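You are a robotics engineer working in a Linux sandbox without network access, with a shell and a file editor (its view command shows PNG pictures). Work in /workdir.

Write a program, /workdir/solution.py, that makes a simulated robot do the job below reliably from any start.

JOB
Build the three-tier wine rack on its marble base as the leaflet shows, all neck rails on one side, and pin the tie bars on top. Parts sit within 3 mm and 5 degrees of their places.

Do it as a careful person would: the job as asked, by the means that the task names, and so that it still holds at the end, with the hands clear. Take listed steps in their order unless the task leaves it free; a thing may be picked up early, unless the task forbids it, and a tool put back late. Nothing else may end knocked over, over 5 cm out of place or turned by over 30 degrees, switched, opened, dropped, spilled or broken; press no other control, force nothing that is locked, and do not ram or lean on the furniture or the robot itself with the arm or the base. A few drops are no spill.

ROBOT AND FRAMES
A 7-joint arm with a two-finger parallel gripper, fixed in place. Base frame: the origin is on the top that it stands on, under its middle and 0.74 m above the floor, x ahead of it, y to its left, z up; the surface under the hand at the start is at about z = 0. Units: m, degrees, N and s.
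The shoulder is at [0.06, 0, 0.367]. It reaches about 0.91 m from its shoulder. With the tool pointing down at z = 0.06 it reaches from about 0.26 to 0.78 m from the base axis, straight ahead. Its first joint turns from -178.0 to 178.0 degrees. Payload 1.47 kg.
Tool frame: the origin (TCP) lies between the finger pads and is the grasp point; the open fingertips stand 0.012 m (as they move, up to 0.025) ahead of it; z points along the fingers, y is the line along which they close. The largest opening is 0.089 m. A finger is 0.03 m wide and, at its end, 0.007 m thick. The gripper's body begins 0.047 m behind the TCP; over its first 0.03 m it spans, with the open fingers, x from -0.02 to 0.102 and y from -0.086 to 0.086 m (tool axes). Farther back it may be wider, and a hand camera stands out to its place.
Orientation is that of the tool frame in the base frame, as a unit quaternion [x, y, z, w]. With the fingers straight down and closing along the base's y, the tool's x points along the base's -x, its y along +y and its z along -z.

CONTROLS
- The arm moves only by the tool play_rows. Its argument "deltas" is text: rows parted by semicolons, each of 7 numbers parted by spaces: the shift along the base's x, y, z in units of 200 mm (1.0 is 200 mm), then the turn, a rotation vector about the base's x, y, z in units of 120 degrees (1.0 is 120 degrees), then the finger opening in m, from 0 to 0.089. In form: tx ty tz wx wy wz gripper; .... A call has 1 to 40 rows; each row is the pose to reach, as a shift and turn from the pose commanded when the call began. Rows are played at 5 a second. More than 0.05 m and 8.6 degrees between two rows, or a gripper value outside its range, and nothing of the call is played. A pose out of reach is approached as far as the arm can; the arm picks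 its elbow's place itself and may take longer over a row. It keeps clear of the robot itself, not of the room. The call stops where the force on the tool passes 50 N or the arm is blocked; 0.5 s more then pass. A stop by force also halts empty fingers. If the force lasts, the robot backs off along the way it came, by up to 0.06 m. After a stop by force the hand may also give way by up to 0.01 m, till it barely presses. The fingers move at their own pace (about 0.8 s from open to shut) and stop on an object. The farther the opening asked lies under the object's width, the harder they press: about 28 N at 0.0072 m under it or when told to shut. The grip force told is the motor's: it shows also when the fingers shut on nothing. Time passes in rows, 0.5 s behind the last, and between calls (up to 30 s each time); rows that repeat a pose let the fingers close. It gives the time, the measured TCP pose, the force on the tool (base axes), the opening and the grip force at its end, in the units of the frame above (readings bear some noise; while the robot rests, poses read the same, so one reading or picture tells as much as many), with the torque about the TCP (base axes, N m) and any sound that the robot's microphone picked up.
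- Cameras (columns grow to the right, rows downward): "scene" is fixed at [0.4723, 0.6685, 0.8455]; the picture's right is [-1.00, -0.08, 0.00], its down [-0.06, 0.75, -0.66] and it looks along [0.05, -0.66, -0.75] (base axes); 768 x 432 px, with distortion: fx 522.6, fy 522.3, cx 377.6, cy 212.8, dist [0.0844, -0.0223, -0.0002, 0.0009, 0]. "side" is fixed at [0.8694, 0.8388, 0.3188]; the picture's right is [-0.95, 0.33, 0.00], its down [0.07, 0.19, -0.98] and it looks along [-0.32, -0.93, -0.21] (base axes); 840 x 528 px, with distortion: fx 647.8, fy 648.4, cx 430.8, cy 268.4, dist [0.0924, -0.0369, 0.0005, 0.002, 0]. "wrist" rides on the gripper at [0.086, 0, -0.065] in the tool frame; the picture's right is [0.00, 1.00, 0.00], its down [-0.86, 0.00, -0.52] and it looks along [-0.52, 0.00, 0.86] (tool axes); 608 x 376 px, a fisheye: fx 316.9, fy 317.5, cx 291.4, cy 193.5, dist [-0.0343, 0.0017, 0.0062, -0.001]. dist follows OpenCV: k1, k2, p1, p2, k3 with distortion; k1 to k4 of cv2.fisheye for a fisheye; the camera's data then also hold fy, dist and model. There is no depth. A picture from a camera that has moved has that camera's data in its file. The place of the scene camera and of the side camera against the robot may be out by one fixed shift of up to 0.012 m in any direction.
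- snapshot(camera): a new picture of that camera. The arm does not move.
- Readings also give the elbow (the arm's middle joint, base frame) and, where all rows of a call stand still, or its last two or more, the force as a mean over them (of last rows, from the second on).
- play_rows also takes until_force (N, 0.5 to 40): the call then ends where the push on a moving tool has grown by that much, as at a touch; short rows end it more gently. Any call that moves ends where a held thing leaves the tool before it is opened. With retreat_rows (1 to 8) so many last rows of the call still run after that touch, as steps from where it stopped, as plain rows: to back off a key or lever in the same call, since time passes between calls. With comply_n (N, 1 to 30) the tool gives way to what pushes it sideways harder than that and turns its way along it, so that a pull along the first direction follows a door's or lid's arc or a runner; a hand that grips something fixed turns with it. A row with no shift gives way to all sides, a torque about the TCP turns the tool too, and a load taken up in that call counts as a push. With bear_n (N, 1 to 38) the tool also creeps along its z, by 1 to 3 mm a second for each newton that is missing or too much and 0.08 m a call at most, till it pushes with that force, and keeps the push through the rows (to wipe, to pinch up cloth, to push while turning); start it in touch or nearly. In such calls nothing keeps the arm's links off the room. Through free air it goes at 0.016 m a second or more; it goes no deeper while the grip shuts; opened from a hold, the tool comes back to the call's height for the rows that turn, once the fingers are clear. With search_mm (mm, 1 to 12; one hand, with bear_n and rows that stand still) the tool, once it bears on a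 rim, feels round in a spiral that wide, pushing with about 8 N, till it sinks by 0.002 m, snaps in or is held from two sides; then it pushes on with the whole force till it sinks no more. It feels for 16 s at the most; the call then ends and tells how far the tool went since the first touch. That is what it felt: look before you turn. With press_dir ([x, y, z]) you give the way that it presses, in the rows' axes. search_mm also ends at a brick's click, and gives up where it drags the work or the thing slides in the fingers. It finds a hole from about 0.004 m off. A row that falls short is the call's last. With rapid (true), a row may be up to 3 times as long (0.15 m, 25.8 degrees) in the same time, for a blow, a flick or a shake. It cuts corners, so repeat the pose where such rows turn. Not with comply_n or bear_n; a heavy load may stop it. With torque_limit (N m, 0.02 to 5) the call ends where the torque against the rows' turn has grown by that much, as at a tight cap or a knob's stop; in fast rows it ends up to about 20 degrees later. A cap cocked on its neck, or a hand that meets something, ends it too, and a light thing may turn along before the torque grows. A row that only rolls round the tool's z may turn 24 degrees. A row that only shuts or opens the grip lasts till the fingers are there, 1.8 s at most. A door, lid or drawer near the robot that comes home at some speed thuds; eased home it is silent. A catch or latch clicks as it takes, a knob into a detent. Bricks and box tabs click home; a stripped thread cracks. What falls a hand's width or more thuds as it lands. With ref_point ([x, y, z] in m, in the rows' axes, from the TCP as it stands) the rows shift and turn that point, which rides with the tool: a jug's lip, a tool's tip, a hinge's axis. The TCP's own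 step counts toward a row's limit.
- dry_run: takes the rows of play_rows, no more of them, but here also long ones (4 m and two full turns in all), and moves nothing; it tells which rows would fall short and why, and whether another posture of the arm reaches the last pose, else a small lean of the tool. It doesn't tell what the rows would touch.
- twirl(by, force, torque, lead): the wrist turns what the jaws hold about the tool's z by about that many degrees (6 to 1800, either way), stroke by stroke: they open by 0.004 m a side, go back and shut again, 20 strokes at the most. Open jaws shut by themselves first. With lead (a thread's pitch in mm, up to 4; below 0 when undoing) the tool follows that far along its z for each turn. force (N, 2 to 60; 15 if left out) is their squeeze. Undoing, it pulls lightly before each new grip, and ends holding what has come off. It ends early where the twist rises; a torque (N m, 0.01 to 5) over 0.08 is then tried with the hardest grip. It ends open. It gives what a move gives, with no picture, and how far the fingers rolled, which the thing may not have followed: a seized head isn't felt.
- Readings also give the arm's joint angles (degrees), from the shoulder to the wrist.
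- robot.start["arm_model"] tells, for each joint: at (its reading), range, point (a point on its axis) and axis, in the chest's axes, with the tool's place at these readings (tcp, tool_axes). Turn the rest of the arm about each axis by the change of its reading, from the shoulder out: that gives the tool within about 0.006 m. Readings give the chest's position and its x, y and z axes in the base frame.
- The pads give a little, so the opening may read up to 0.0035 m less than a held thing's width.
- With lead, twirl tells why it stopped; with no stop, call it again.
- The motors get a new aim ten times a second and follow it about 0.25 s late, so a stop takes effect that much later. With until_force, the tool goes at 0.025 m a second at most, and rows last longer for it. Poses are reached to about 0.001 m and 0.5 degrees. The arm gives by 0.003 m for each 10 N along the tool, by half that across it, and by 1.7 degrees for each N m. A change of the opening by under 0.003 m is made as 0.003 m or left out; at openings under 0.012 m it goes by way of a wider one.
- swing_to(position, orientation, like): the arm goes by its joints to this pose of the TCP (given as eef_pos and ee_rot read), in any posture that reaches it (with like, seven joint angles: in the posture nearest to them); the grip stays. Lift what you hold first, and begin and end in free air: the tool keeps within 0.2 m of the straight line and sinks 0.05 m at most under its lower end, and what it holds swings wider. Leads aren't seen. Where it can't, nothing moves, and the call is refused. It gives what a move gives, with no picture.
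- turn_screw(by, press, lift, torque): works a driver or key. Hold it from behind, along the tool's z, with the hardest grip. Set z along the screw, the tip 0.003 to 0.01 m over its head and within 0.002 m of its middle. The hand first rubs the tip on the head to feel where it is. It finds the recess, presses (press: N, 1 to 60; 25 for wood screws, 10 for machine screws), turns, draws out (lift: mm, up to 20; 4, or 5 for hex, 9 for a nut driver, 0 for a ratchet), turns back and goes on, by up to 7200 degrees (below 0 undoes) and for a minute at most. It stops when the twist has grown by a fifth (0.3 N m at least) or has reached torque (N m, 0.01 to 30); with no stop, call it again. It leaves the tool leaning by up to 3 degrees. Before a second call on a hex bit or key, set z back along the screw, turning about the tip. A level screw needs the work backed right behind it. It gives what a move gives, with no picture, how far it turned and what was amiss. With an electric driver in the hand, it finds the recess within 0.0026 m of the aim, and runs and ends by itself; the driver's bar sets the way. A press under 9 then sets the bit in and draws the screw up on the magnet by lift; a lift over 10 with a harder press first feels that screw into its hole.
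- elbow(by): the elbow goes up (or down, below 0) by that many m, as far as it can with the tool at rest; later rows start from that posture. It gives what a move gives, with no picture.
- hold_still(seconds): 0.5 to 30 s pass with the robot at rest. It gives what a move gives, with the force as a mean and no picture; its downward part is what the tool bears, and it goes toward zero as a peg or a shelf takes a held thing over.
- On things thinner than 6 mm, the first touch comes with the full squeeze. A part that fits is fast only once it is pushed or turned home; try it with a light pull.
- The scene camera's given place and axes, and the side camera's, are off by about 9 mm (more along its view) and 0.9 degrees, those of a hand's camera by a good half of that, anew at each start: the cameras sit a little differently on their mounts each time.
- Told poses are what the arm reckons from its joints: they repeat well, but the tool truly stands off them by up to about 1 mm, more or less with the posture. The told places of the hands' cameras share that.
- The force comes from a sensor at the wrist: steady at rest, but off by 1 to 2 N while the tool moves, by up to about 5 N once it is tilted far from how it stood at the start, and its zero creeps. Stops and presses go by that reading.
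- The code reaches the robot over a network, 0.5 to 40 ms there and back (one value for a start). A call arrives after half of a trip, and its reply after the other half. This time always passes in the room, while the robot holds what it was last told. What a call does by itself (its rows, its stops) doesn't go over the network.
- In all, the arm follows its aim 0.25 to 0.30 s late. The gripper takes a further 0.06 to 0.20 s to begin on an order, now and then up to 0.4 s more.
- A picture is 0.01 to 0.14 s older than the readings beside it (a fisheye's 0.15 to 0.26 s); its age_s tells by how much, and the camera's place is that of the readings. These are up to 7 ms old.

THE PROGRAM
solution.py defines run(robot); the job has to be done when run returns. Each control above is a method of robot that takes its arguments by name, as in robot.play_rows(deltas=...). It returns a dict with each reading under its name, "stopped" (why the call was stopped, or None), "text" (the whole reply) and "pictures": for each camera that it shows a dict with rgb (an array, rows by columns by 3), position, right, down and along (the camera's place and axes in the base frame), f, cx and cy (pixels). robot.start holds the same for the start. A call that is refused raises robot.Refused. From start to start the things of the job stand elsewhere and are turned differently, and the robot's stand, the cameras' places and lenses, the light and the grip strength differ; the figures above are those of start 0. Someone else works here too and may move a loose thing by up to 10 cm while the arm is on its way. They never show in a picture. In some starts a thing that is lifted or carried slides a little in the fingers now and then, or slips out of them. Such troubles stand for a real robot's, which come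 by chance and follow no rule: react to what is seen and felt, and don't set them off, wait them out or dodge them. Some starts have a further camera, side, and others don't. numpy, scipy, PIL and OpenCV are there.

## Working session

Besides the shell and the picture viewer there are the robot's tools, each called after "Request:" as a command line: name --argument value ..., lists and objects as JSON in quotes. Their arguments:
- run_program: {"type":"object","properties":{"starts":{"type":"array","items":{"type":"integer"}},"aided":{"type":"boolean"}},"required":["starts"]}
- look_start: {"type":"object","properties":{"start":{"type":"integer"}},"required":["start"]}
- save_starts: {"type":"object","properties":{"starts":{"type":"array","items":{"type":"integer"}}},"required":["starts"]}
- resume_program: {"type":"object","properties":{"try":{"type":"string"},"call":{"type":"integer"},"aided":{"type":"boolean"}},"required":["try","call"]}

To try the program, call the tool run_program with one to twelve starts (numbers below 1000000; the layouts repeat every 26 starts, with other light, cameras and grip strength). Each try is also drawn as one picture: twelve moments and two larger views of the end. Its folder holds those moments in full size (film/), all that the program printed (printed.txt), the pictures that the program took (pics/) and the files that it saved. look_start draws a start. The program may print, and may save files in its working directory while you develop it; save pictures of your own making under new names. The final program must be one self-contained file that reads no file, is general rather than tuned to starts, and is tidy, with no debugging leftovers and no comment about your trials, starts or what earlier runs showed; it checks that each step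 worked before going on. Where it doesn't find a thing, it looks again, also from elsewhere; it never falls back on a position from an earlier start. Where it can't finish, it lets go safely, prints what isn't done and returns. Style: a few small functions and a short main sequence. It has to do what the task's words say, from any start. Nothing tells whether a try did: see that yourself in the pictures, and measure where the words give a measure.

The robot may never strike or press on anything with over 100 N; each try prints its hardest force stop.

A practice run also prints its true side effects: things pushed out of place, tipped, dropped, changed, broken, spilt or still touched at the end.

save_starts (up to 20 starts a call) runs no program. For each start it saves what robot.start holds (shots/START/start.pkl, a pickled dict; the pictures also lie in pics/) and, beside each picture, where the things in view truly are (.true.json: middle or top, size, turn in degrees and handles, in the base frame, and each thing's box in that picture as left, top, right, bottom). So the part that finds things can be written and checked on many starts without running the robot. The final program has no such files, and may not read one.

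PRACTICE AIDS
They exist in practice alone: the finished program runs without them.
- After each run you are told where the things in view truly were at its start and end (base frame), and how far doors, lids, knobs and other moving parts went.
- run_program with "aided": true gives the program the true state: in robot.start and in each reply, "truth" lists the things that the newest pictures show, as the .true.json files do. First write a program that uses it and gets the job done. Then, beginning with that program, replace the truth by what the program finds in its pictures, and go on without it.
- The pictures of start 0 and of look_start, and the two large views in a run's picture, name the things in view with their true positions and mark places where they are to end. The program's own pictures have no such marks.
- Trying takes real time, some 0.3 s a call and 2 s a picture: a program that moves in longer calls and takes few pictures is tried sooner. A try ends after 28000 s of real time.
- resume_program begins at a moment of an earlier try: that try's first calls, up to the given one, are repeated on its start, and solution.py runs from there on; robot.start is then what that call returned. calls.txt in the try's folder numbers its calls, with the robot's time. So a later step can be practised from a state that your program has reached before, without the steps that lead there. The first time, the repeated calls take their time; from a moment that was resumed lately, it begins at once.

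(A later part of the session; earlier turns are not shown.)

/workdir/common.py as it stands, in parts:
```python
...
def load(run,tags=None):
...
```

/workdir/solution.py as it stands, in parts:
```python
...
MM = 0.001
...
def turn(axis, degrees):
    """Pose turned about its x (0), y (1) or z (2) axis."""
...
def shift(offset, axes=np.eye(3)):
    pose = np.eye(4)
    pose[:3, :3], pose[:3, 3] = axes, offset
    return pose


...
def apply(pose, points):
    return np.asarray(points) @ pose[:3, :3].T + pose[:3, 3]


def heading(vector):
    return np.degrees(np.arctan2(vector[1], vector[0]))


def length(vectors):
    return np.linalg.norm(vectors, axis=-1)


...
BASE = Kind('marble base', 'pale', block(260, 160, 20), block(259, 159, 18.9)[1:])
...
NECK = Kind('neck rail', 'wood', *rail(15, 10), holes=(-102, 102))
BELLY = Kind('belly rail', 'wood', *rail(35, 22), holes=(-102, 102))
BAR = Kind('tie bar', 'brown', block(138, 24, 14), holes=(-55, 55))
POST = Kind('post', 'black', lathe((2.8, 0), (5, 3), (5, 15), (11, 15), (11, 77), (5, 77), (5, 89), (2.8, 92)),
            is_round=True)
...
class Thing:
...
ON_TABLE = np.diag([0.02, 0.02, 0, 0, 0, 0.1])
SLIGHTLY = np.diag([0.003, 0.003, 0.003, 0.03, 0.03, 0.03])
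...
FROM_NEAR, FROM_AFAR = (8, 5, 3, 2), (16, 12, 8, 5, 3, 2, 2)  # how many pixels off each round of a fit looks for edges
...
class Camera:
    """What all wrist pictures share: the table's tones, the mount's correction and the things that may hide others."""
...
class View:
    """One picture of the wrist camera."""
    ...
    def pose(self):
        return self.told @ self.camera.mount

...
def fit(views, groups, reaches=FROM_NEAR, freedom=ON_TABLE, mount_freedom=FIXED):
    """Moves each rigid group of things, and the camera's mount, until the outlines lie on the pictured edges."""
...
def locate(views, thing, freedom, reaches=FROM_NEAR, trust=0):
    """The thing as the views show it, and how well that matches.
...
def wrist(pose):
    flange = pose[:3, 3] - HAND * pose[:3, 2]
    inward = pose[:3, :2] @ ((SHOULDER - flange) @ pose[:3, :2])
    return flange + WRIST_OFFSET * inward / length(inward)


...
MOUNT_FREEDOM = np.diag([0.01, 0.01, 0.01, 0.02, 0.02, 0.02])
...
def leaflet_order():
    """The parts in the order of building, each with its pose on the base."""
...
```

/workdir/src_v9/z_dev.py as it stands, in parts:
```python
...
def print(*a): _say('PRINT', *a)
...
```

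View /workdir/v/end031.png

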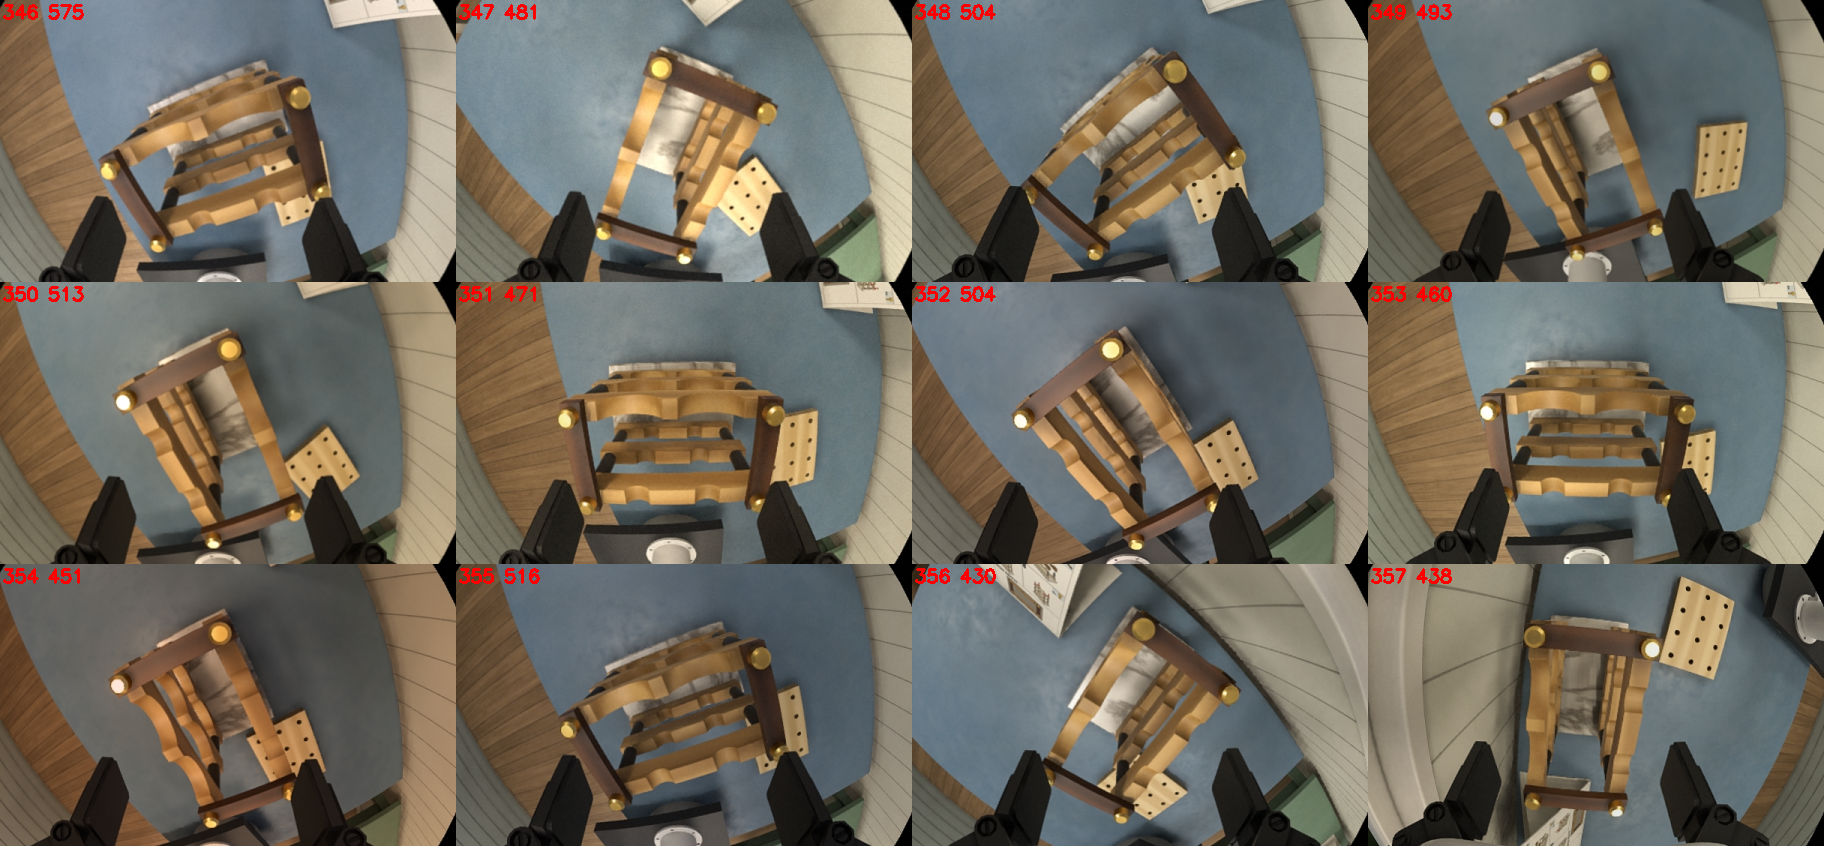

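View /workdir/runs/031_start346/film.png

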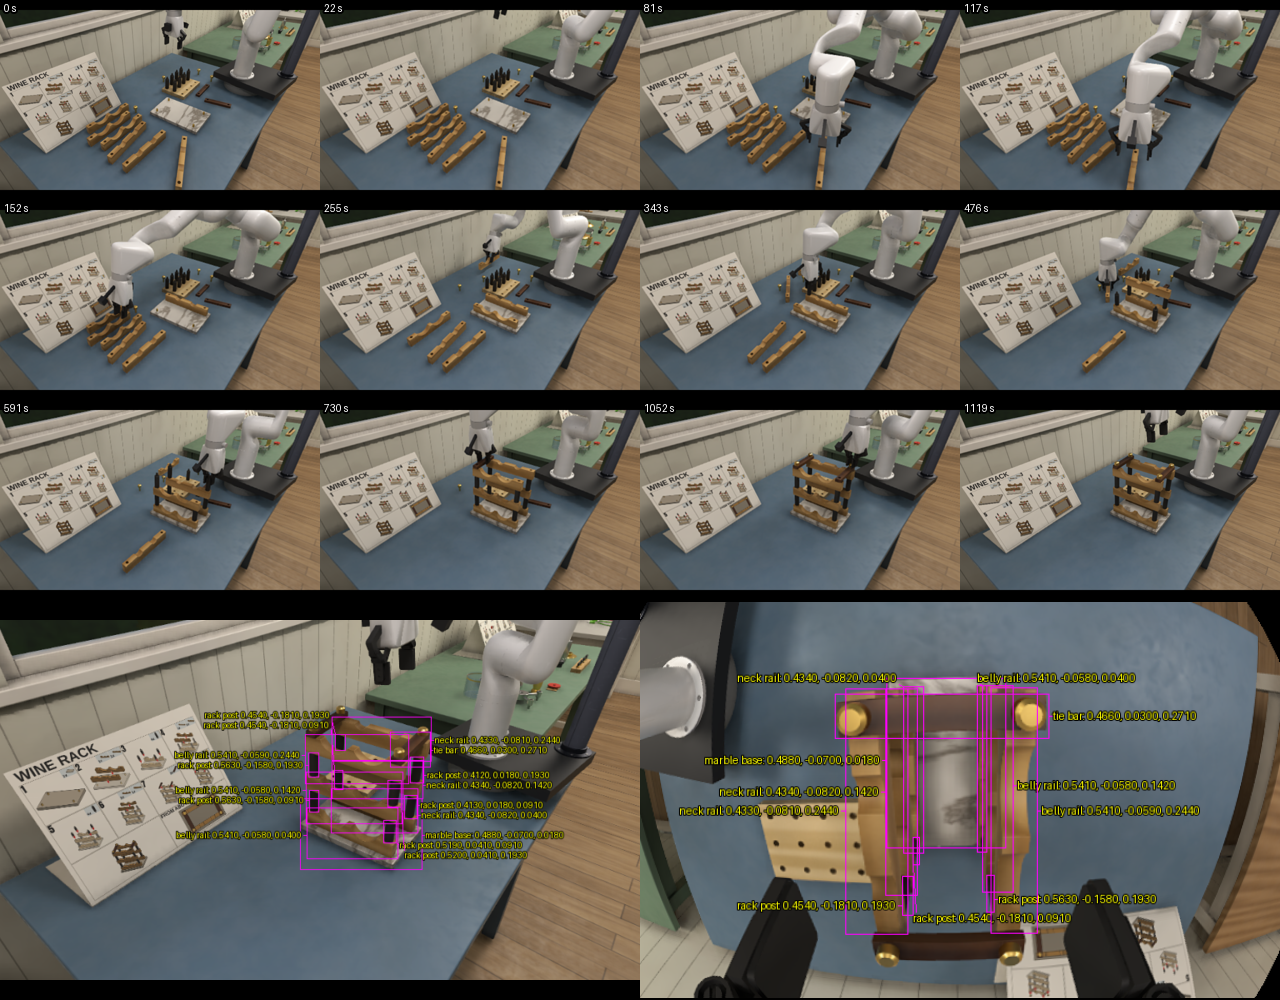

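```bash
cd /workdir && cat > fin.py <<'E'
from dev import *
import json
# base x y yaw ; neck x y z yaw *3 ; belly *3 ; posts x y z *8 ; bar x y z yaw  (mm, degrees; from the run's reply)
T={346:"488 -70 102;433 -81 244 102,434 -82 142 102,434 -82 40 102;541 -58 40 102,541 -58 142 102,541 -59 244 -78;563 -158 91,519 41 91,412 18 193,520 41 193,454 -181 91,413 18 91,454 -181 193,563 -158 193;466 30 271 13",
347:"549 76 -12;538 22 142 -12,538 22 40 168,537 22 244 168;562 129 40 168,561 129 142 -12,561 129 244 167;661 108 91,462 150 91,438 43 193,461 151 193,637 0 91,439 44 91,637 0 193,661 108 193;649 54 271 -102",
348:"496 -146 112;445 -166 40 -68,445 -166 142 112,445 -166 244 112;547 -125 142 112,547 -126 244 112,547 -125 40 -68;585 -220 91,508 -31 91,407 -72 193,509 -31 193,482 -261 91,408 -71 91,482 -261 193,585 -220 193;458 -51 271 -158",
349:"403 -124 2;401 -69 40 2,402 -69 244 -178,402 -69 142 -178;405 -179 40 -178,406 -178 244 -178,405 -179 142 -178;303 -182 91,503 -65 91,300 -72 193,304 -183 193,300 -73 91,508 -175 91,503 -65 193,507 -175 193;302 -128 271 93",
350:"468 -126 -172;461 -72 244 8,461 -72 142 -173,461 -72 40 -172;476 -181 40 -173,476 -181 244 -172,476 -181 142 8;577 -168 91,576 -167 193,563 -59 193,562 -59 91,374 -193 91,375 -194 193,360 -85 193,360 -85 91;569 -113 271 98",
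351:"425 -38 86;370 -33 40 -94,371 -33 142 86,371 -33 244 86;480 -42 40 86,480 -41 142 86,480 -41 244 86;364 -135 91,488 60 91,378 68 193,488 60 193,472 -144 91,378 68 91,364 -134 193,473 -143 193;418 -140 271 176",
352:"414 -256 179;416 -200 244 179,416 -201 142 179,416 -201 40 179;414 -311 142 -1,414 -311 40 179,414 -310 244 -1;312 -309 91,516 -313 91,518 -202 193,516 -312 193,314 -199 91,518 -202 91,314 -199 193,311 -309 193;518 -257 271 89",
353:"483 -59 81;429 -50 40 -99,429 -50 142 -99,430 -50 244 81;537 -67 40 -99,538 -67 244 82,538 -66 142 -99;522 -167 91,553 34 91,445 50 193,553 34 193,414 -152 91,445 50 91,414 -151 193,523 -167 193;468 -159 271 -8",
354:"463 -253 174;458 -308 142 174,457 -307 244 -6,458 -308 40 -6;470 -198 40 174,469 -198 142 174,469 -198 244 174;559 -318 91,369 -188 91,356 -297 193,368 -189 193,571 -209 91,357 -298 91,559 -318 193,570 -208 193;565 -264 271 84",
355:"451 -104 -85;397 -109 40 -85,396 -109 244 95,397 -110 142 95;506 -100 244 95,506 -99 142 95,506 -100 40 95;405 -211 91,498 2 91,388 -8 193,497 2 193,514 -202 91,388 -8 91,405 -211 193,515 -201 193;459 -206 271 -175",
356:"453 -459 -84;398 -464 40 -84,398 -465 142 -84,398 -464 244 96;507 -453 244 96,507 -453 142 96,507 -453 40 -84;518 -554 91,497 -351 91,517 -554 193,496 -351 193,409 -566 91,387 -363 91,408 -566 193,386 -363 193;462 -560 271 6",
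357:"448 -448 15;433 -396 142 -165,434 -395 244 -165,434 -396 40 -165;462 -501 40 -165,461 -502 244 15,461 -502 142 -165;362 -527 91,532 -370 91,363 -528 193,559 -475 193,334 -421 91,559 -475 91,335 -421 193,531 -369 193;545 -422 271 -76"}
M=shift([0.086,0,-0.065],np.array([[0,1,0],[-0.857,0,-0.515],[-0.515,0,0.857]]).T)
for s,t in T.items():
    g=[[list(map(float,p.split())) for p in q.split(',')] for q in t.split(';')]; bx,by,yaw=g[0][0]
    B=min((shift([bx*MM,by*MM,0])@turn(2,yaw+k) for k in (0,180)),key=lambda B:-apply(inv(B),np.array(g[1][0][:3])*MM)[1])
    rack=[Thing(k,B@p) for k,p in leaflet_order()]; used=set(); worst=0; ang=0
    for kind,rows in zip((NECK,BELLY,POST,BAR),g[1:]):
        for r in rows:
            i=min((i for i,p in enumerate(rack) if p.kind is kind),key=lambda i:length(rack[i].middle/MM-r[:3])); used.add(i); worst=max(worst,length(rack[i].middle/MM-r[:3]))
            if len(r)>3: ang=max(ang,abs((r[3]-heading(rack[i].pose[:,0])+90)%180-90))
    fs=sorted(glob.glob(f'runs/*_start{s}/pics/*wrist.json')); P=[]
    for f in fs[:1]+fs[-3:]:
        p=json.load(open(f)); p['rgb']=cv2.imread(f[:-4]+'png')[...,::-1]; P.append(p)
    cam=Camera(P[0]); base=Thing(BASE,B); cam.crowd=lambda t:[o for o in [base,*rack] if o is not t]
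    V=[View(cam,p,shift(p['position'],np.array([p['right'],p['down'],p['along']]).T)@inv(M),0.0888) for p in P[1:]]
    fit(V,[[base,*rack[:16]]],FROM_AFAR,ON_TABLE/30,MOUNT_FREEDOM); out=[]
    for p in rack[14:]:
        seen,score=locate(V,p,SLIGHTLY); out.append('%.1f(%.2f)'%(length(seen.middle-p.middle)/MM,score))
    print(s,'true: %d places, worst %.1f mm %.0f deg | seen bars, pins:'%(len(used),worst,ang),*out)
E
python3 fin.py; md5sum solution.py runs/031_start346/solution.py; python3 - <<'E'
import glob,cv2,numpy as np
ims=[]
for s in range(346,358):
    f=sorted(glob.glob(f'/workdir/runs/031_start{s}/pics/*wrist*.png'))[-1]
    im=cv2.resize(cv2.imread(f),(456,282),interpolation=cv2.INTER_AREA); cv2.putText(im,str(s),(2,18),0,0.6,(0,0,255),2); ims.append(im)
cv2.imwrite('/workdir/v/end031b.png',np.vstack([np.hstack(ims[i:i+4]) for i in (0,4,8)]))
E
```

```text
346 true: 15 places, worst 1.6 mm 1 deg | seen bars, pins: 0.6(0.80) 0.4(0.80) 0.6(0.54) 0.5(0.73) 1.5(0.79) 0.5(0.78)
347 true: 15 places, worst 1.8 mm 1 deg | seen bars, pins: 0.5(0.77) 0.9(0.88) 0.7(0.78) 1.0(0.78) 1.5(0.76) 0.7(0.78)
348 true: 15 places, worst 1.6 mm 0 deg | seen bars, pins: 0.2(0.87) 0.4(0.86) 0.8(0.74) 0.5(0.66) 0.8(0.68) 1.2(0.79)
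349 true: 15 places, worst 1.4 mm 1 deg | seen bars, pins: 0.5(0.80) 0.4(0.78) 0.9(0.84) 0.6(0.81) 1.0(0.82) 0.8(0.49)
350 true: 15 places, worst 2.3 mm 1 deg | seen bars, pins: 0.7(0.83) 0.6(0.78) 0.7(0.71) 0.8(0.78) 1.1(0.83) 1.0(0.52)
351 true: 15 places, worst 2.2 mm 0 deg | seen bars, pins: 0.7(0.78) 0.9(0.85) 1.3(0.69) 1.0(0.71) 1.7(0.87) 1.8(0.82)
352 true: 15 places, worst 2.2 mm 0 deg | seen bars, pins: 0.7(0.89) 0.5(0.86) 2.9(0.75) 1.9(0.76) 2.1(0.81) 1.2(0.72)
353 true: 15 places, worst 2.1 mm 1 deg | seen bars, pins: 0.5(0.80) 0.6(0.83) 1.4(0.66) 1.3(0.63) 1.8(0.85) 1.7(0.83)
354 true: 15 places, worst 1.7 mm 0 deg | seen bars, pins: 1.1(0.77) 1.1(0.84) 1.1(0.49) 1.7(0.80) 0.6(0.63) 1.4(0.72)
355 true: 15 places, worst 1.4 mm 0 deg | seen bars, pins: 0.9(0.80) 0.4(0.81) 0.9(0.71) 1.1(0.73) 1.1(0.71) 1.2(0.80)
356 true: 15 places, worst 1.7 mm 0 deg | seen bars, pins: 0.2(0.77) 0.6(0.79) 1.0(0.65) 1.3(0.52) 1.7(0.83) 1.7(0.76)
357 true: 15 places, worst 1.8 mm 1 deg | seen bars, pins: 1.7(0.81) 2.6(0.79) 1.7(0.71) 0.9(0.79) 1.9(0.70) 1.8(0.58)
e214be8f0ba512a1b9477ead5caffe02  solution.py
e214be8f0ba512a1b9477ead5caffe02  runs/031_start346/solution.py
```

View /workdir/v/end031b.png

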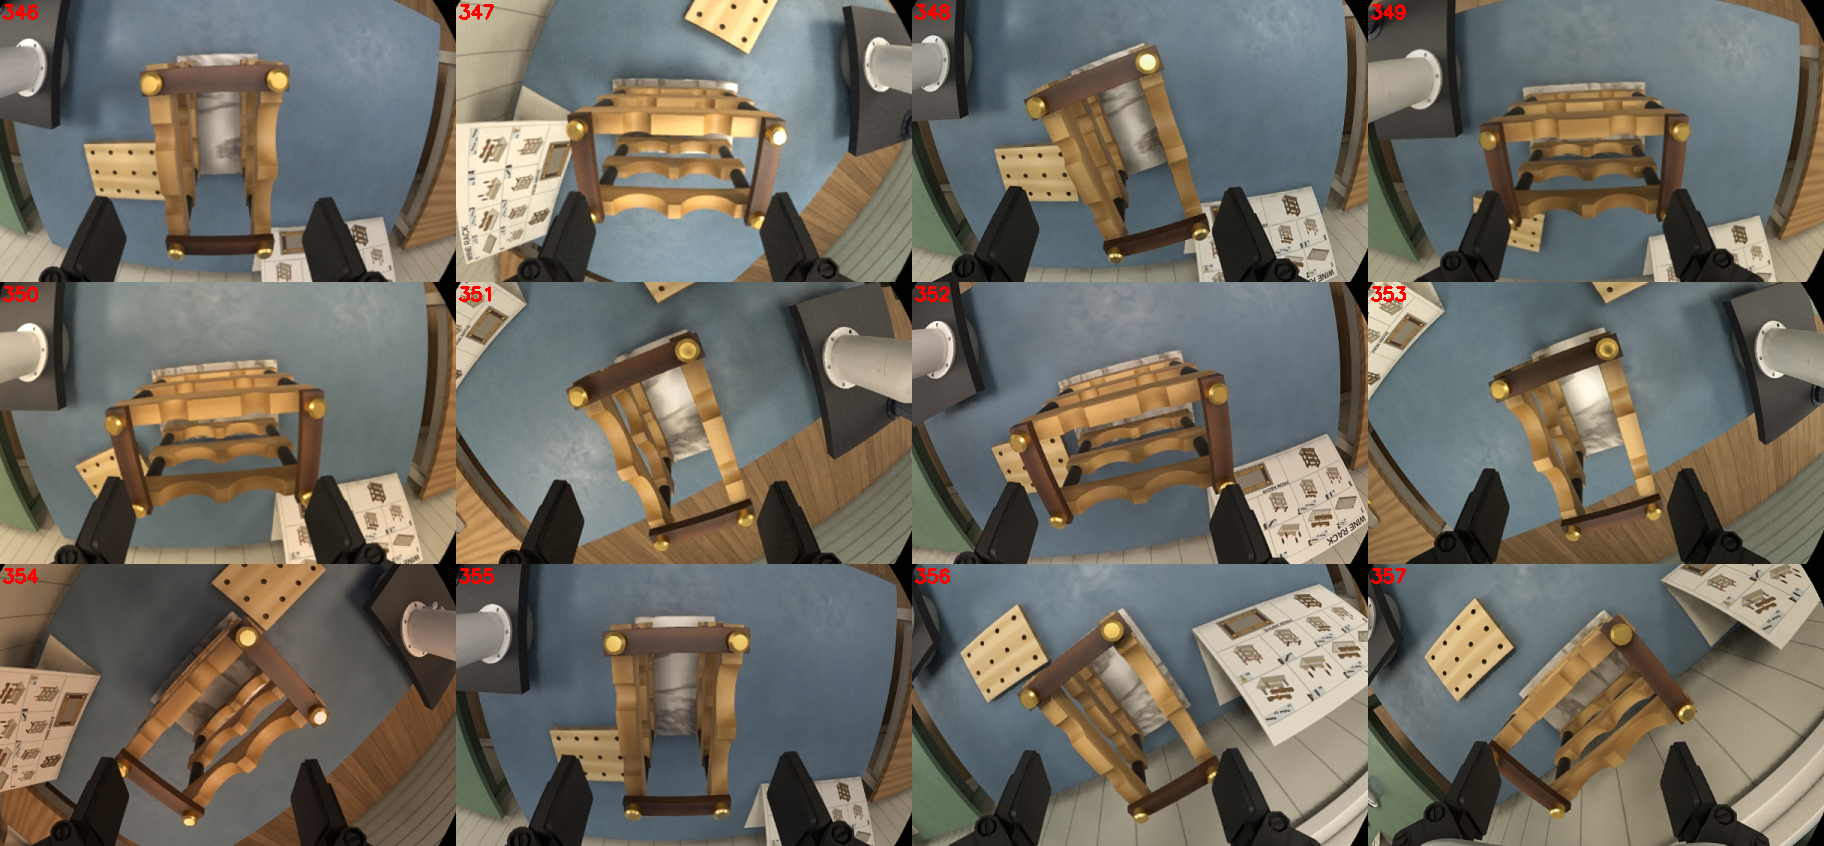

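Request:
run_program --starts '[358,359,360,361,362,363,364,365,366,367,368,369]'

```text
start 358: the program ran to its end; ended at 1217 s after 546 calls; force stops 0; side effects: none; picture: runs/032_start358/film.png
truly, at the start (base frame, m): marble base middle [0.28, 0.401, 0.018], turned -91.0 degrees; neck rail middle [0.094, 0.693, 0.02], turned -34.0 degrees; belly rail middle [0.378, 0.68, 0.02], turned -88.0 degrees; rack post middle [0.33, 0.17, 0.053], turned -83.0 degrees; rack post middle [0.336, 0.119, 0.053], turned -83.0 degrees; rack post middle [0.343, 0.067, 0.053], turned -83.0 degrees; rack post middle [0.349, 0.015, 0.053], turned -83.0 degrees; neck rail middle [0.256, 0.678, 0.02], turned -94.0 degrees; belly rail middle [0.428, 0.707, 0.02], turned -88.0 degrees; rack post middle [0.382, 0.176, 0.053], turned -83.0 degrees; rack post middle [0.388, 0.125, 0.053], turned -83.0 degrees; rack post middle [0.394, 0.073, 0.053], turned -83.0 degrees; rack post middle [0.4, 0.021, 0.053], turned -83.0 degrees; neck rail middle [0.314, 0.706, 0.02], turned -90.0 degrees; belly rail middle [0.475, 0.572, 0.02], turned -94.0 degrees; tie bar middle [0.121, 0.479, 0.007], turned -129.0 degrees
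truly, at the end (base frame, m): marble base middle [0.28, 0.401, 0.018], turned -91.0 degrees; neck rail middle [0.226, 0.401, 0.244], turned -91.0 degrees; belly rail middle [0.336, 0.4, 0.04], turned -91.0 degrees; rack post middle [0.335, 0.298, 0.091], turned -91.0 degrees; rack post middle [0.337, 0.502, 0.091], turned -75.0 degrees; rack post middle [0.228, 0.503, 0.193], turned -61.0 degrees; rack post middle [0.337, 0.501, 0.193], turned -37.0 degrees; neck rail middle [0.225, 0.401, 0.04], turned -91.0 degrees; belly rail middle [0.337, 0.399, 0.142], turned -91.0 degrees; rack post middle [0.225, 0.299, 0.091], turned -76.0 degrees; rack post middle [0.227, 0.503, 0.091], turned -61.0 degrees; rack post middle [0.226, 0.3, 0.193], turned -76.0 degrees; rack post middle [0.335, 0.298, 0.193], turned -46.0 degrees; neck rail middle [0.226, 0.402, 0.142], turned -91.0 degrees; belly rail middle [0.336, 0.4, 0.244], turned -91.0 degrees; tie bar middle [0.282, 0.502, 0.271], turned 179.0 degrees
Setback: the belly rail slipped out of the fingers.
Setback: the belly rail slipped out of the fingers.
Setback: the belly rail slipped out of the fingers.
Setback: the pin slipped out of the fingers.
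The wine rack is built and pinned.

start 359: the program ran to its end; ended at 961 s after 471 calls; force stops 0; side effects: none; picture: runs/032_start359/film.png
truly, at the start (base frame, m): marble base middle [0.487, -0.231, 0.018], turned 76.0 degrees; neck rail middle [0.628, -0.141, 0.02], turned 92.0 degrees; belly rail middle [0.832, -0.167, 0.02], turned 176.0 degrees; rack post middle [0.317, -0.205, 0.053], turned -172.0 degrees; rack post middle [0.265, -0.213, 0.053], turned -172.0 degrees; rack post middle [0.214, -0.22, 0.053], turned -172.0 degrees; rack post middle [0.162, -0.228, 0.053], turned -172.0 degrees; neck rail middle [0.762, 0.074, 0.02], turned 158.0 degrees; belly rail middle [0.805, -0.227, 0.02], turned -173.0 degrees; rack post middle [0.324, -0.257, 0.053], turned -172.0 degrees; rack post middle [0.273, -0.264, 0.053], turned -172.0 degrees; rack post middle [0.221, -0.272, 0.053], turned -172.0 degrees; rack post middle [0.17, -0.279, 0.053], turned -172.0 degrees; neck rail middle [0.825, -0.107, 0.02], turned 179.0 degrees; belly rail middle [0.803, -0.279, 0.02], turned -177.0 degrees; tie bar middle [0.365, 0.134, 0.007], turned 165.0 degrees
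truly, at the end (base frame, m): marble base middle [0.487, -0.231, 0.018], turned 76.0 degrees; neck rail middle [0.434, -0.217, 0.04], turned 76.0 degrees; belly rail middle [0.541, -0.245, 0.142], turned -104.0 degrees; rack post middle [0.515, -0.343, 0.091], turned -179.0 degrees; rack post middle [0.565, -0.146, 0.091], turned -149.0 degrees; rack post middle [0.458, -0.118, 0.193], turned -149.0 degrees; rack post middle [0.566, -0.146, 0.193], turned -114.0 degrees; neck rail middle [0.434, -0.217, 0.244], turned 76.0 degrees; belly rail middle [0.541, -0.244, 0.04], turned 76.0 degrees; rack post middle [0.408, -0.317, 0.091], turned -179.0 degrees; rack post middle [0.459, -0.119, 0.091], turned -149.0 degrees; rack post middle [0.408, -0.316, 0.193], turned -179.0 degrees; rack post middle [0.516, -0.344, 0.193], turned -149.0 degrees; neck rail middle [0.434, -0.218, 0.142], turned 76.0 degrees; belly rail middle [0.541, -0.244, 0.244], turned -104.0 degrees; tie bar middle [0.513, -0.131, 0.271], turned 166.0 degrees
Setback: the tie bar slipped out of the fingers.
Setback: the tie bar slipped out of the fingers.
The wine rack is built and pinned.

start 360: the program ran to its end; ended at 936 s after 449 calls; force stops 0; side effects: none; picture: runs/032_start360/film.png
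truly, at the start (base frame, m): marble base middle [0.464, 0.168, 0.018], turned 90.0 degrees; neck rail middle [0.734, 0.386, 0.02], turned 180.0 degrees; belly rail middle [0.82, 0.211, 0.02], turned -147.0 degrees; rack post middle [0.374, -0.091, 0.053], turned -146.0 degrees; rack post middle [0.33, -0.12, 0.053], turned -146.0 degrees; rack post middle [0.287, -0.149, 0.053], turned -146.0 degrees; rack post middle [0.244, -0.177, 0.053], turned -146.0 degrees; neck rail middle [0.76, 0.253, 0.02], turned -158.0 degrees; belly rail middle [0.634, -0.076, 0.02], turned -141.0 degrees; rack post middle [0.402, -0.134, 0.053], turned -146.0 degrees; rack post middle [0.359, -0.163, 0.053], turned -146.0 degrees; rack post middle [0.316, -0.192, 0.053], turned -146.0 degrees; rack post middle [0.272, -0.221, 0.053], turned -146.0 degrees; neck rail middle [0.851, 0.141, 0.02], turned 34.0 degrees; belly rail middle [0.879, 0.065, 0.02], turned -153.0 degrees; tie bar middle [0.248, 0.067, 0.007], turned -165.0 degrees
truly, at the end (base frame, m): marble base middle [0.464, 0.168, 0.018], turned 90.0 degrees; neck rail middle [0.409, 0.168, 0.04], turned -90.0 degrees; belly rail middle [0.519, 0.169, 0.04], turned -90.0 degrees; rack post middle [0.52, 0.066, 0.091], turned -119.0 degrees; rack post middle [0.519, 0.27, 0.091], turned -105.0 degrees; rack post middle [0.409, 0.27, 0.193], turned -90.0 degrees; rack post middle [0.519, 0.269, 0.193], turned -75.0 degrees; neck rail middle [0.409, 0.168, 0.244], turned -90.0 degrees; belly rail middle [0.519, 0.168, 0.244], turned -90.0 degrees; rack post middle [0.409, 0.066, 0.091], turned -120.0 degrees; rack post middle [0.409, 0.27, 0.091], turned -89.0 degrees; rack post middle [0.41, 0.066, 0.193], turned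 -120.0 degrees; rack post middle [0.519, 0.067, 0.193], turned -90.0 degrees; neck rail middle [0.409, 0.168, 0.142], turned 90.0 degrees; belly rail middle [0.519, 0.168, 0.142], turned -90.0 degrees; tie bar middle [0.463, 0.271, 0.271], turned -180.0 degrees
Setback: the neck rail slipped out of the fingers.
The wine rack is built and pinned.

start 361: the program ran to its end; ended at 1512 s after 647 calls; force stops 0; side effects: none; picture: runs/032_start361/film.png
truly, at the start (base frame, m): marble base middle [0.367, 0.311, 0.018], turned -125.0 degrees; neck rail middle [0.184, 0.501, 0.02], turned -140.0 degrees; belly rail middle [0.578, 0.517, 0.02], turned -121.0 degrees; rack post middle [0.477, 0.127, 0.053], turned -102.0 degrees; rack post middle [0.466, 0.076, 0.053], turned -102.0 degrees; rack post middle [0.456, 0.026, 0.053], turned -102.0 degrees; rack post middle [0.445, -0.025, 0.053], turned -102.0 degrees; neck rail middle [0.455, 0.702, 0.02], turned -97.0 degrees; belly rail middle [0.537, 0.32, 0.02], turned -129.0 degrees; rack post middle [0.528, 0.117, 0.053], turned -102.0 degrees; rack post middle [0.517, 0.066, 0.053], turned -102.0 degrees; rack post middle [0.507, 0.015, 0.053], turned -102.0 degrees; rack post middle [0.496, -0.036, 0.053], turned -102.0 degrees; neck rail middle [0.518, 0.595, 0.02], turned -114.0 degrees; belly rail middle [0.676, 0.545, 0.02], turned 50.0 degrees; tie bar middle [0.23, -0.012, 0.007], turned -35.0 degrees
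truly, at the end (base frame, m): marble base middle [0.367, 0.311, 0.018], turned -125.0 degrees; neck rail middle [0.322, 0.343, 0.142], turned -125.0 degrees; belly rail middle [0.412, 0.28, 0.04], turned -125.0 degrees; rack post middle [0.264, 0.258, 0.091], turned -79.0 degrees; rack post middle [0.38, 0.427, 0.091], turned -80.0 degrees; rack post middle [0.264, 0.258, 0.193], turned -80.0 degrees; rack post middle [0.355, 0.196, 0.193], turned -65.0 degrees; neck rail middle [0.322, 0.342, 0.244], turned -125.0 degrees; belly rail middle [0.412, 0.28, 0.244], turned -125.0 degrees; rack post middle [0.354, 0.197, 0.091], turned -94.0 degrees; rack post middle [0.47, 0.364, 0.091], turned -95.0 degrees; rack post middle [0.379, 0.426, 0.193], turned -80.0 degrees; rack post middle [0.47, 0.364, 0.193], turned -50.0 degrees; neck rail middle [0.322, 0.342, 0.04], turned -125.0 degrees; belly rail middle [0.412, 0.28, 0.142], turned 56.0 degrees; tie bar middle [0.309, 0.226, 0.271], turned -34.0 degrees
Setback: the belly rail slipped out of the fingers.
Setback: the neck rail slipped out of the fingers.
Setback: the neck rail slipped out of the fingers.
Setback: the pin is not where it was.
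The wine rack is built and pinned.

start 362: the program ran to its end; ended at 875 s after 439 calls; force stops 0; side effects: none; picture: runs/032_start362/film.png
truly, at the start (base frame, m): marble base middle [0.449, -0.223, 0.018], turned -104.0 degrees; neck rail middle [0.694, -0.101, 0.02], turned 0.0 degrees; belly rail middle [0.696, -0.321, 0.02], turned 176.0 degrees; rack post middle [0.29, -0.288, 0.053], turned 170.0 degrees; rack post middle [0.239, -0.279, 0.053], turned 170.0 degrees; rack post middle [0.187, -0.271, 0.053], turned 170.0 degrees; rack post middle [0.136, -0.262, 0.053], turned 170.0 degrees; neck rail middle [0.712, -0.192, 0.02], turned 161.0 degrees; belly rail middle [0.712, -0.365, 0.02], turned 174.0 degrees; rack post middle [0.281, -0.339, 0.053], turned 170.0 degrees; rack post middle [0.23, -0.331, 0.053], turned 170.0 degrees; rack post middle [0.179, -0.322, 0.053], turned 170.0 degrees; rack post middle [0.127, -0.313, 0.053], turned 170.0 degrees; neck rail middle [0.706, -0.261, 0.02], turned -4.0 degrees; belly rail middle [0.713, -0.417, 0.02], turned 179.0 degrees; tie bar middle [0.201, -0.047, 0.007], turned 72.0 degrees
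truly, at the end (base frame, m): marble base middle [0.449, -0.223, 0.018], turned -104.0 degrees; neck rail middle [0.396, -0.21, 0.244], turned -104.0 degrees; belly rail middle [0.502, -0.237, 0.244], turned 75.0 degrees; rack post middle [0.371, -0.308, 0.091], turned -180.0 degrees; rack post middle [0.528, -0.138, 0.091], turned -150.0 degrees; rack post middle [0.421, -0.11, 0.193], turned -150.0 degrees; rack post middle [0.528, -0.138, 0.193], turned -134.0 degrees; neck rail middle [0.396, -0.209, 0.04], turned 76.0 degrees; belly rail middle [0.502, -0.237, 0.142], turned 76.0 degrees; rack post middle [0.477, -0.335, 0.091], turned -179.0 degrees; rack post middle [0.421, -0.111, 0.091], turned -149.0 degrees; rack post middle [0.37, -0.308, 0.193], turned -179.0 degrees; rack post middle [0.477, -0.336, 0.193], turned -149.0 degrees; neck rail middle [0.396, -0.21, 0.142], turned -105.0 degrees; belly rail middle [0.502, -0.237, 0.04], turned 76.0 degrees; tie bar middle [0.424, -0.322, 0.271], turned -15.0 degrees
Setback: the neck rail could not be gripped.
The wine rack is built and pinned.

start 363: the program ran to its end; ended at 956 s after 453 calls; force stops 0; side effects: none; picture: runs/032_start363/film.png
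truly, at the start (base frame, m): marble base middle [0.44, 0.143, 0.018], turned -48.0 degrees; neck rail middle [0.466, 0.405, 0.02], turned -53.0 degrees; belly rail middle [0.76, 0.264, 0.02], turned -132.0 degrees; rack post middle [0.339, -0.049, 0.053], turned -130.0 degrees; rack post middle [0.305, -0.088, 0.053], turned -130.0 degrees; rack post middle [0.272, -0.128, 0.053], turned -130.0 degrees; rack post middle [0.238, -0.168, 0.053], turned -130.0 degrees; neck rail middle [0.649, 0.349, 0.02], turned -138.0 degrees; belly rail middle [0.625, -0.074, 0.02], turned -162.0 degrees; rack post middle [0.379, -0.082, 0.053], turned -130.0 degrees; rack post middle [0.345, -0.122, 0.053], turned -130.0 degrees; rack post middle [0.311, -0.162, 0.053], turned -130.0 degrees; rack post middle [0.278, -0.201, 0.053], turned -130.0 degrees; neck rail middle [0.704, 0.313, 0.02], turned -143.0 degrees; belly rail middle [0.76, 0.179, 0.02], turned -142.0 degrees; tie bar middle [0.281, 0.276, 0.007], turned 31.0 degrees
truly, at the end (base frame, m): marble base middle [0.44, 0.143, 0.018], turned -48.0 degrees; neck rail middle [0.4, 0.107, 0.244], turned 132.0 degrees; belly rail middle [0.482, 0.18, 0.142], turned 132.0 degrees; rack post middle [0.55, 0.105, 0.091], turned -123.0 degrees; rack post middle [0.413, 0.256, 0.091], turned -93.0 degrees; rack post middle [0.331, 0.183, 0.193], turned -108.0 degrees; rack post middle [0.414, 0.256, 0.193], turned -56.0 degrees; neck rail middle [0.399, 0.107, 0.04], turned 132.0 degrees; belly rail middle [0.482, 0.18, 0.244], turned 131.0 degrees; rack post middle [0.468, 0.031, 0.091], turned -138.0 degrees; rack post middle [0.331, 0.183, 0.091], turned -108.0 degrees; rack post middle [0.467, 0.032, 0.193],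 turned -139.0 degrees; rack post middle [0.549, 0.104, 0.193], turned -87.0 degrees; neck rail middle [0.399, 0.107, 0.142], turned 132.0 degrees; belly rail middle [0.481, 0.18, 0.04], turned 132.0 degrees; tie bar middle [0.508, 0.067, 0.271], turned 41.0 degrees
Setback: the belly rail slipped out of the fingers.
The wine rack is built and pinned.

start 364: the program ran to its end; ended at 825 s after 412 calls; force stops 0; side effects: none; picture: runs/032_start364/film.png
truly, at the start (base frame, m): marble base middle [0.462, -0.002, 0.018], turned -139.0 degrees; neck rail middle [0.441, 0.267, 0.02], turned 24.0 degrees; belly rail middle [0.746, 0.135, 0.02], turned -156.0 degrees; rack post middle [0.384, -0.182, 0.053], turned -138.0 degrees; rack post middle [0.346, -0.217, 0.053], turned -138.0 degrees; rack post middle [0.307, -0.252, 0.053], turned -138.0 degrees; rack post middle [0.269, -0.287, 0.053], turned -138.0 degrees; neck rail middle [0.637, 0.244, 0.02], turned -120.0 degrees; belly rail middle [0.757, 0.026, 0.02], turned 49.0 degrees; rack post middle [0.419, -0.221, 0.053], turned -138.0 degrees; rack post middle [0.381, -0.255, 0.053], turned -138.0 degrees; rack post middle [0.342, -0.29, 0.053], turned -138.0 degrees; rack post middle [0.303, -0.325, 0.053], turned -138.0 degrees; neck rail middle [0.683, 0.184, 0.02], turned -138.0 degrees; belly rail middle [0.648, -0.24, 0.02], turned 118.0 degrees; tie bar middle [0.14, -0.335, 0.007], turned 174.0 degrees
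truly, at the end (base frame, m): marble base middle [0.462, -0.002, 0.018], turned -139.0 degrees; neck rail middle [0.426, 0.038, 0.04], turned 41.0 degrees; belly rail middle [0.499, -0.044, 0.04], turned -139.0 degrees; rack post middle [0.35, -0.029, 0.091], turned -139.0 degrees; rack post middle [0.575, 0.024, 0.091], turned -138.0 degrees; rack post middle [0.576, 0.023, 0.193], turned -94.0 degrees; rack post middle [0.503, 0.106, 0.193], turned -34.0 degrees; neck rail middle [0.426, 0.039, 0.244], turned -139.0 degrees; belly rail middle [0.498, -0.044, 0.142], turned 41.0 degrees; rack post middle [0.422, -0.112, 0.091], turned -154.0 degrees; rack post middle [0.502, 0.106, 0.091], turned -123.0 degrees; rack post middle [0.421, -0.111, 0.193], turned -109.0 degrees; rack post middle [0.349, -0.029, 0.193], turned -48.0 degrees; neck rail middle [0.426, 0.038, 0.142], turned -139.0 degrees; belly rail middle [0.499, -0.044, 0.244], turned -139.0 degrees; tie bar middle [0.385, -0.07, 0.271], turned 131.0 degrees
The wine rack is built and pinned.

start 365: the program ran to its end; ended at 866 s after 408 calls; force stops 0; side effects: none; picture: runs/032_start365/film.png
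truly, at the start (base frame, m): marble base middle [0.416, -0.294, 0.018], turned 172.0 degrees; neck rail middle [0.728, -0.113, 0.02], turned -27.0 degrees; belly rail middle [0.711, -0.361, 0.02], turned 173.0 degrees; rack post middle [0.16, -0.324, 0.053], turned 161.0 degrees; rack post middle [0.111, -0.307, 0.053], turned 161.0 degrees; rack post middle [0.062, -0.289, 0.053], turned 161.0 degrees; rack post middle [0.013, -0.272, 0.053], turned 161.0 degrees; neck rail middle [0.747, -0.233, 0.02], turned 164.0 degrees; belly rail middle [0.699, -0.412, 0.02], turned 171.0 degrees; rack post middle [0.143, -0.373, 0.053], turned 161.0 degrees; rack post middle [0.094, -0.356, 0.053], turned 161.0 degrees; rack post middle [0.045, -0.338, 0.053], turned 161.0 degrees; rack post middle [-0.004, -0.321, 0.053], turned 161.0 degrees; neck rail middle [0.718, -0.311, 0.02], turned 175.0 degrees; belly rail middle [0.546, -0.469, 0.02], turned -15.0 degrees; tie bar middle [0.404, -0.131, 0.007], turned -33.0 degrees
truly, at the end (base frame, m): marble base middle [0.416, -0.294, 0.018], turned 172.0 degrees; neck rail middle [0.408, -0.348, 0.142], turned -8.0 degrees; belly rail middle [0.424, -0.239, 0.142], turned 172.0 degrees; rack post middle [0.525, -0.254, 0.091], turned -158.0 degrees; rack post middle [0.323, -0.226, 0.091], turned -173.0 degrees; rack post middle [0.308, -0.333, 0.193], turned 172.0 degrees; rack post middle [0.322, -0.226, 0.193], turned -143.0 degrees; neck rail middle [0.408, -0.348, 0.244], turned 172.0 degrees; belly rail middle [0.424, -0.239, 0.244], turned 172.0 degrees; rack post middle [0.508, -0.363, 0.091], turned -173.0 degrees; rack post middle [0.307, -0.333, 0.091], turned 172.0 degrees; rack post middle [0.508,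 -0.363, 0.193], turned -173.0 degrees; rack post middle [0.525, -0.253, 0.193], turned -128.0 degrees; neck rail middle [0.408, -0.348, 0.04], turned 172.0 degrees; belly rail middle [0.424, -0.239, 0.04], turned -8.0 degrees; tie bar middle [0.315, -0.279, 0.271], turned -98.0 degrees
The wine rack is built and pinned.

start 366: the program ran to its end; ended at 1133 s after 521 calls; force stops 0; side effects: none; picture: runs/032_start366/film.png
truly, at the start (base frame, m): marble base middle [0.416, -0.369, 0.018], turned 83.0 degrees; neck rail middle [0.472, -0.098, 0.02], turned 24.0 degrees; belly rail middle [0.676, -0.355, 0.02], turned 178.0 degrees; rack post middle [0.237, -0.351, 0.053], turned 178.0 degrees; rack post middle [0.185, -0.35, 0.053], turned 178.0 degrees; rack post middle [0.133, -0.349, 0.053], turned 178.0 degrees; rack post middle [0.081, -0.347, 0.053], turned 178.0 degrees; neck rail middle [0.695, -0.239, 0.02], turned -177.0 degrees; belly rail middle [0.657, -0.4, 0.02], turned -179.0 degrees; rack post middle [0.236, -0.403, 0.053], turned 178.0 degrees; rack post middle [0.184, -0.402, 0.053], turned 178.0 degrees; rack post middle [0.132, -0.401, 0.053], turned 178.0 degrees; rack post middle [0.08, -0.399, 0.053], turned 178.0 degrees; neck rail middle [0.706, -0.293, 0.02], turned 178.0 degrees; belly rail middle [0.707, -0.473, 0.02], turned -179.0 degrees; tie bar middle [0.192, -0.11, 0.007], turned 139.0 degrees
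truly, at the end (base frame, m): marble base middle [0.416, -0.369, 0.018], turned 83.0 degrees; neck rail middle [0.362, -0.362, 0.142], turned -97.0 degrees; belly rail middle [0.471, -0.376, 0.142], turned 83.0 degrees; rack post middle [0.459, -0.477, 0.091], turned 173.0 degrees; rack post middle [0.483, -0.275, 0.091], turned -172.0 degrees; rack post middle [0.374, -0.261, 0.193], turned -172.0 degrees; rack post middle [0.483, -0.275, 0.193], turned -127.0 degrees; neck rail middle [0.362, -0.362, 0.04], turned 83.0 degrees; belly rail middle [0.471, -0.376, 0.04], turned 83.0 degrees; rack post middle [0.349, -0.463, 0.091], turned 173.0 degrees; rack post middle [0.375, -0.26, 0.091], turned -172.0 degrees; rack post middle [0.35, -0.463, 0.193], turned 173.0 degrees; rack post middle [0.459, -0.477, 0.193], turned -142.0 degrees; neck rail middle [0.362, -0.362, 0.244], turned 83.0 degrees; belly rail middle [0.471, -0.375, 0.244], turned -97.0 degrees; tie bar middle [0.429, -0.268, 0.271], turned 173.0 degrees
Setback: the belly rail slipped out of the fingers.
Setback: the belly rail slipped out of the fingers.
Setback: the neck rail slipped out of the fingers.
Setback: the pin slipped out of the fingers.
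The wine rack is built and pinned.

start 367: the program ran to its end; ended at 2228 s after 902 calls; force stops 0; side effects: none; picture: runs/032_start367/film.png
truly, at the start (base frame, m): marble base middle [0.13, 0.323, 0.018], turned -167.0 degrees; neck rail middle [0.056, 0.598, 0.02], turned 104.0 degrees; belly rail middle [0.278, 0.7, 0.02], turned -83.0 degrees; rack post middle [0.361, 0.131, 0.053], turned -46.0 degrees; rack post middle [0.397, 0.094, 0.053], turned -46.0 degrees; rack post middle [0.433, 0.057, 0.053], turned -46.0 degrees; rack post middle [0.47, 0.019, 0.053], turned -46.0 degrees; neck rail middle [0.165, 0.579, 0.02], turned -76.0 degrees; belly rail middle [0.343, 0.64, 0.02], turned -84.0 degrees; rack post middle [0.398, 0.167, 0.053], turned -46.0 degrees; rack post middle [0.434, 0.13, 0.053], turned -46.0 degrees; rack post middle [0.47, 0.093, 0.053], turned -46.0 degrees; rack post middle [0.507, 0.056, 0.053], turned -46.0 degrees; neck rail middle [0.231, 0.643, 0.02], turned -82.0 degrees; belly rail middle [0.391, 0.65, 0.02], turned -83.0 degrees; tie bar middle [0.173, 0.142, 0.007], turned -47.0 degrees
truly, at the end (base frame, m): marble base middle [0.13, 0.323, 0.018], turned -167.0 degrees; neck rail middle [0.118, 0.376, 0.04], turned 12.0 degrees; belly rail middle [0.142, 0.27, 0.04], turned 13.0 degrees; rack post middle [0.043, 0.247, 0.091], turned -2.0 degrees; rack post middle [0.042, 0.247, 0.193], turned 28.0 degrees; rack post middle [0.019, 0.355, 0.193], turned 57.0 degrees; rack post middle [0.218, 0.399, 0.091], turned 28.0 degrees; neck rail middle [0.118, 0.377, 0.244], turned -168.0 degrees; belly rail middle [0.142, 0.27, 0.142], turned -167.0 degrees; rack post middle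 [0.241, 0.292, 0.193], turned -17.0 degrees; rack post middle [0.218, 0.398, 0.193], turned 27.0 degrees; rack post middle [0.242, 0.292, 0.091], turned 13.0 degrees; rack post middle [0.019, 0.354, 0.091], turned -92.0 degrees; neck rail middle [0.118, 0.377, 0.142], turned -168.0 degrees; belly rail middle [0.142, 0.269, 0.244], turned -168.0 degrees; tie bar middle [0.229, 0.344, 0.271], turned 103.0 degrees
Setback: the neck rail slipped out of the fingers.
Setback: the post slipped out of the fingers.
Setback: the post is not seen in its place.
Setback: the tie bar could not be gripped.
Setback: the pin slipped out of the fingers.
Setback: the pin slipped out of the fingers.
The wine rack is built and pinned.

start 368: the program ran to its end; ended at 919 s after 439 calls; force stops 0; side effects: none; picture: runs/032_start368/film.png
truly, at the start (base frame, m): marble base middle [0.51, 0.198, 0.018], turned 124.0 degrees; neck rail middle [0.723, 0.29, 0.02], turned -145.0 degrees; belly rail middle [0.782, 0.27, 0.02], turned -140.0 degrees; rack post middle [0.457, -0.12, 0.053], turned -138.0 degrees; rack post middle [0.419, -0.155, 0.053], turned -138.0 degrees; rack post middle [0.38, -0.19, 0.053], turned -138.0 degrees; rack post middle [0.342, -0.225, 0.053], turned -138.0 degrees; neck rail middle [0.707, 0.412, 0.02], turned 15.0 degrees; belly rail middle [0.87, 0.149, 0.02], turned -138.0 degrees; rack post middle [0.492, -0.159, 0.053], turned -138.0 degrees; rack post middle [0.454, -0.194, 0.053], turned -138.0 degrees; rack post middle [0.415, -0.229, 0.053], turned -138.0 degrees; rack post middle [0.377, -0.264, 0.053], turned -138.0 degrees; neck rail middle [0.849, 0.252, 0.02], turned 34.0 degrees; belly rail middle [0.653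, -0.11, 0.02], turned -22.0 degrees; tie bar middle [0.385, 0.082, 0.007], turned -43.0 degrees
truly, at the end (base frame, m): marble base middle [0.51, 0.198, 0.018], turned 124.0 degrees; neck rail middle [0.465, 0.168, 0.04], turned 124.0 degrees; belly rail middle [0.556, 0.23, 0.04], turned 124.0 degrees; rack post middle [0.523, 0.084, 0.091], turned -130.0 degrees; rack post middle [0.498, 0.315, 0.091], turned -101.0 degrees; rack post middle [0.408, 0.252, 0.193], turned -100.0 degrees; rack post middle [0.499, 0.315, 0.193], turned -70.0 degrees; neck rail middle [0.466, 0.168, 0.142], turned -56.0 degrees; belly rail middle [0.556, 0.231, 0.244], turned 125.0 degrees; rack post middle [0.614, 0.147, 0.091], turned -115.0 degrees; rack post middle [0.408, 0.253, 0.091], turned -100.0 degrees; rack post middle [0.522, 0.083, 0.193], turned -130.0 degrees; rack post middle [0.614, 0.146, 0.193], turned -85.0 degrees; neck rail middle [0.465, 0.168, 0.244], turned -56.0 degrees; belly rail middle [0.556, 0.23, 0.142], turned -56.0 degrees; tie bar middle [0.568, 0.115, 0.271], turned 35.0 degrees
The wine rack is built and pinned.

start 369: the program ran to its end; ended at 1245 s after 549 calls; force stops 0; side effects: none; picture: runs/032_start369/film.png
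truly, at the start (base frame, m): marble base middle [0.444, -0.305, 0.018], turned 178.0 degrees; neck rail middle [0.715, -0.27, 0.02], turned 165.0 degrees; belly rail middle [0.741, -0.396, 0.02], turned 172.0 degrees; rack post middle [0.264, -0.404, 0.053], turned 176.0 degrees; rack post middle [0.212, -0.4, 0.053], turned 176.0 degrees; rack post middle [0.161, -0.397, 0.053], turned 176.0 degrees; rack post middle [0.109, -0.393, 0.053], turned 176.0 degrees; neck rail middle [0.694, -0.077, 0.02], turned 20.0 degrees; belly rail middle [0.701, -0.458, 0.02], turned 178.0 degrees; rack post middle [0.261, -0.456, 0.053], turned 176.0 degrees; rack post middle [0.209, -0.452, 0.053], turned 176.0 degrees; rack post middle [0.157, -0.449, 0.053], turned 176.0 degrees; rack post middle [0.105, -0.445, 0.053], turned 176.0 degrees; neck rail middle [0.786, -0.345, 0.02], turned 175.0 degrees; belly rail middle [0.709, -0.503, 0.02], turned 176.0 degrees; tie bar middle [0.281, -0.066, 0.007], turned 86.0 degrees
truly, at the end (base frame, m): marble base middle [0.444, -0.305, 0.018], turned 178.0 degrees; neck rail middle [0.442, -0.36, 0.04], turned 177.0 degrees; belly rail middle [0.446, -0.251, 0.04], turned 178.0 degrees; rack post middle [0.543, -0.365, 0.091], turned -168.0 degrees; rack post middle [0.34, -0.356, 0.091], turned 177.0 degrees; rack post middle [0.543, -0.365, 0.193], turned -168.0 degrees; rack post middle [0.548, -0.255, 0.193], turned -135.0 degrees; neck rail middle [0.442, -0.36, 0.142], turned -3.0 degrees; belly rail middle [0.447, -0.25, 0.142], turned 178.0 degrees; rack post middle [0.548, -0.255, 0.091], turned -167.0 degrees; rack post middle [0.345, -0.247, 0.091], turned 178.0 degrees; rack post middle [0.34, -0.356, 0.193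], turned 178.0 degrees; rack post middle [0.344, -0.245, 0.193], turned -152.0 degrees; neck rail middle [0.441, -0.36, 0.244], turned -2.0 degrees; belly rail middle [0.446, -0.25, 0.244], turned 177.0 degrees; tie bar middle [0.342, -0.3, 0.271], turned 88.0 degrees
Setback: the belly rail slipped out of the fingers.
Setback: the pin slipped out of the fingers.
Setback: the pin is not where it was.
The wine rack is built and pinned.
```

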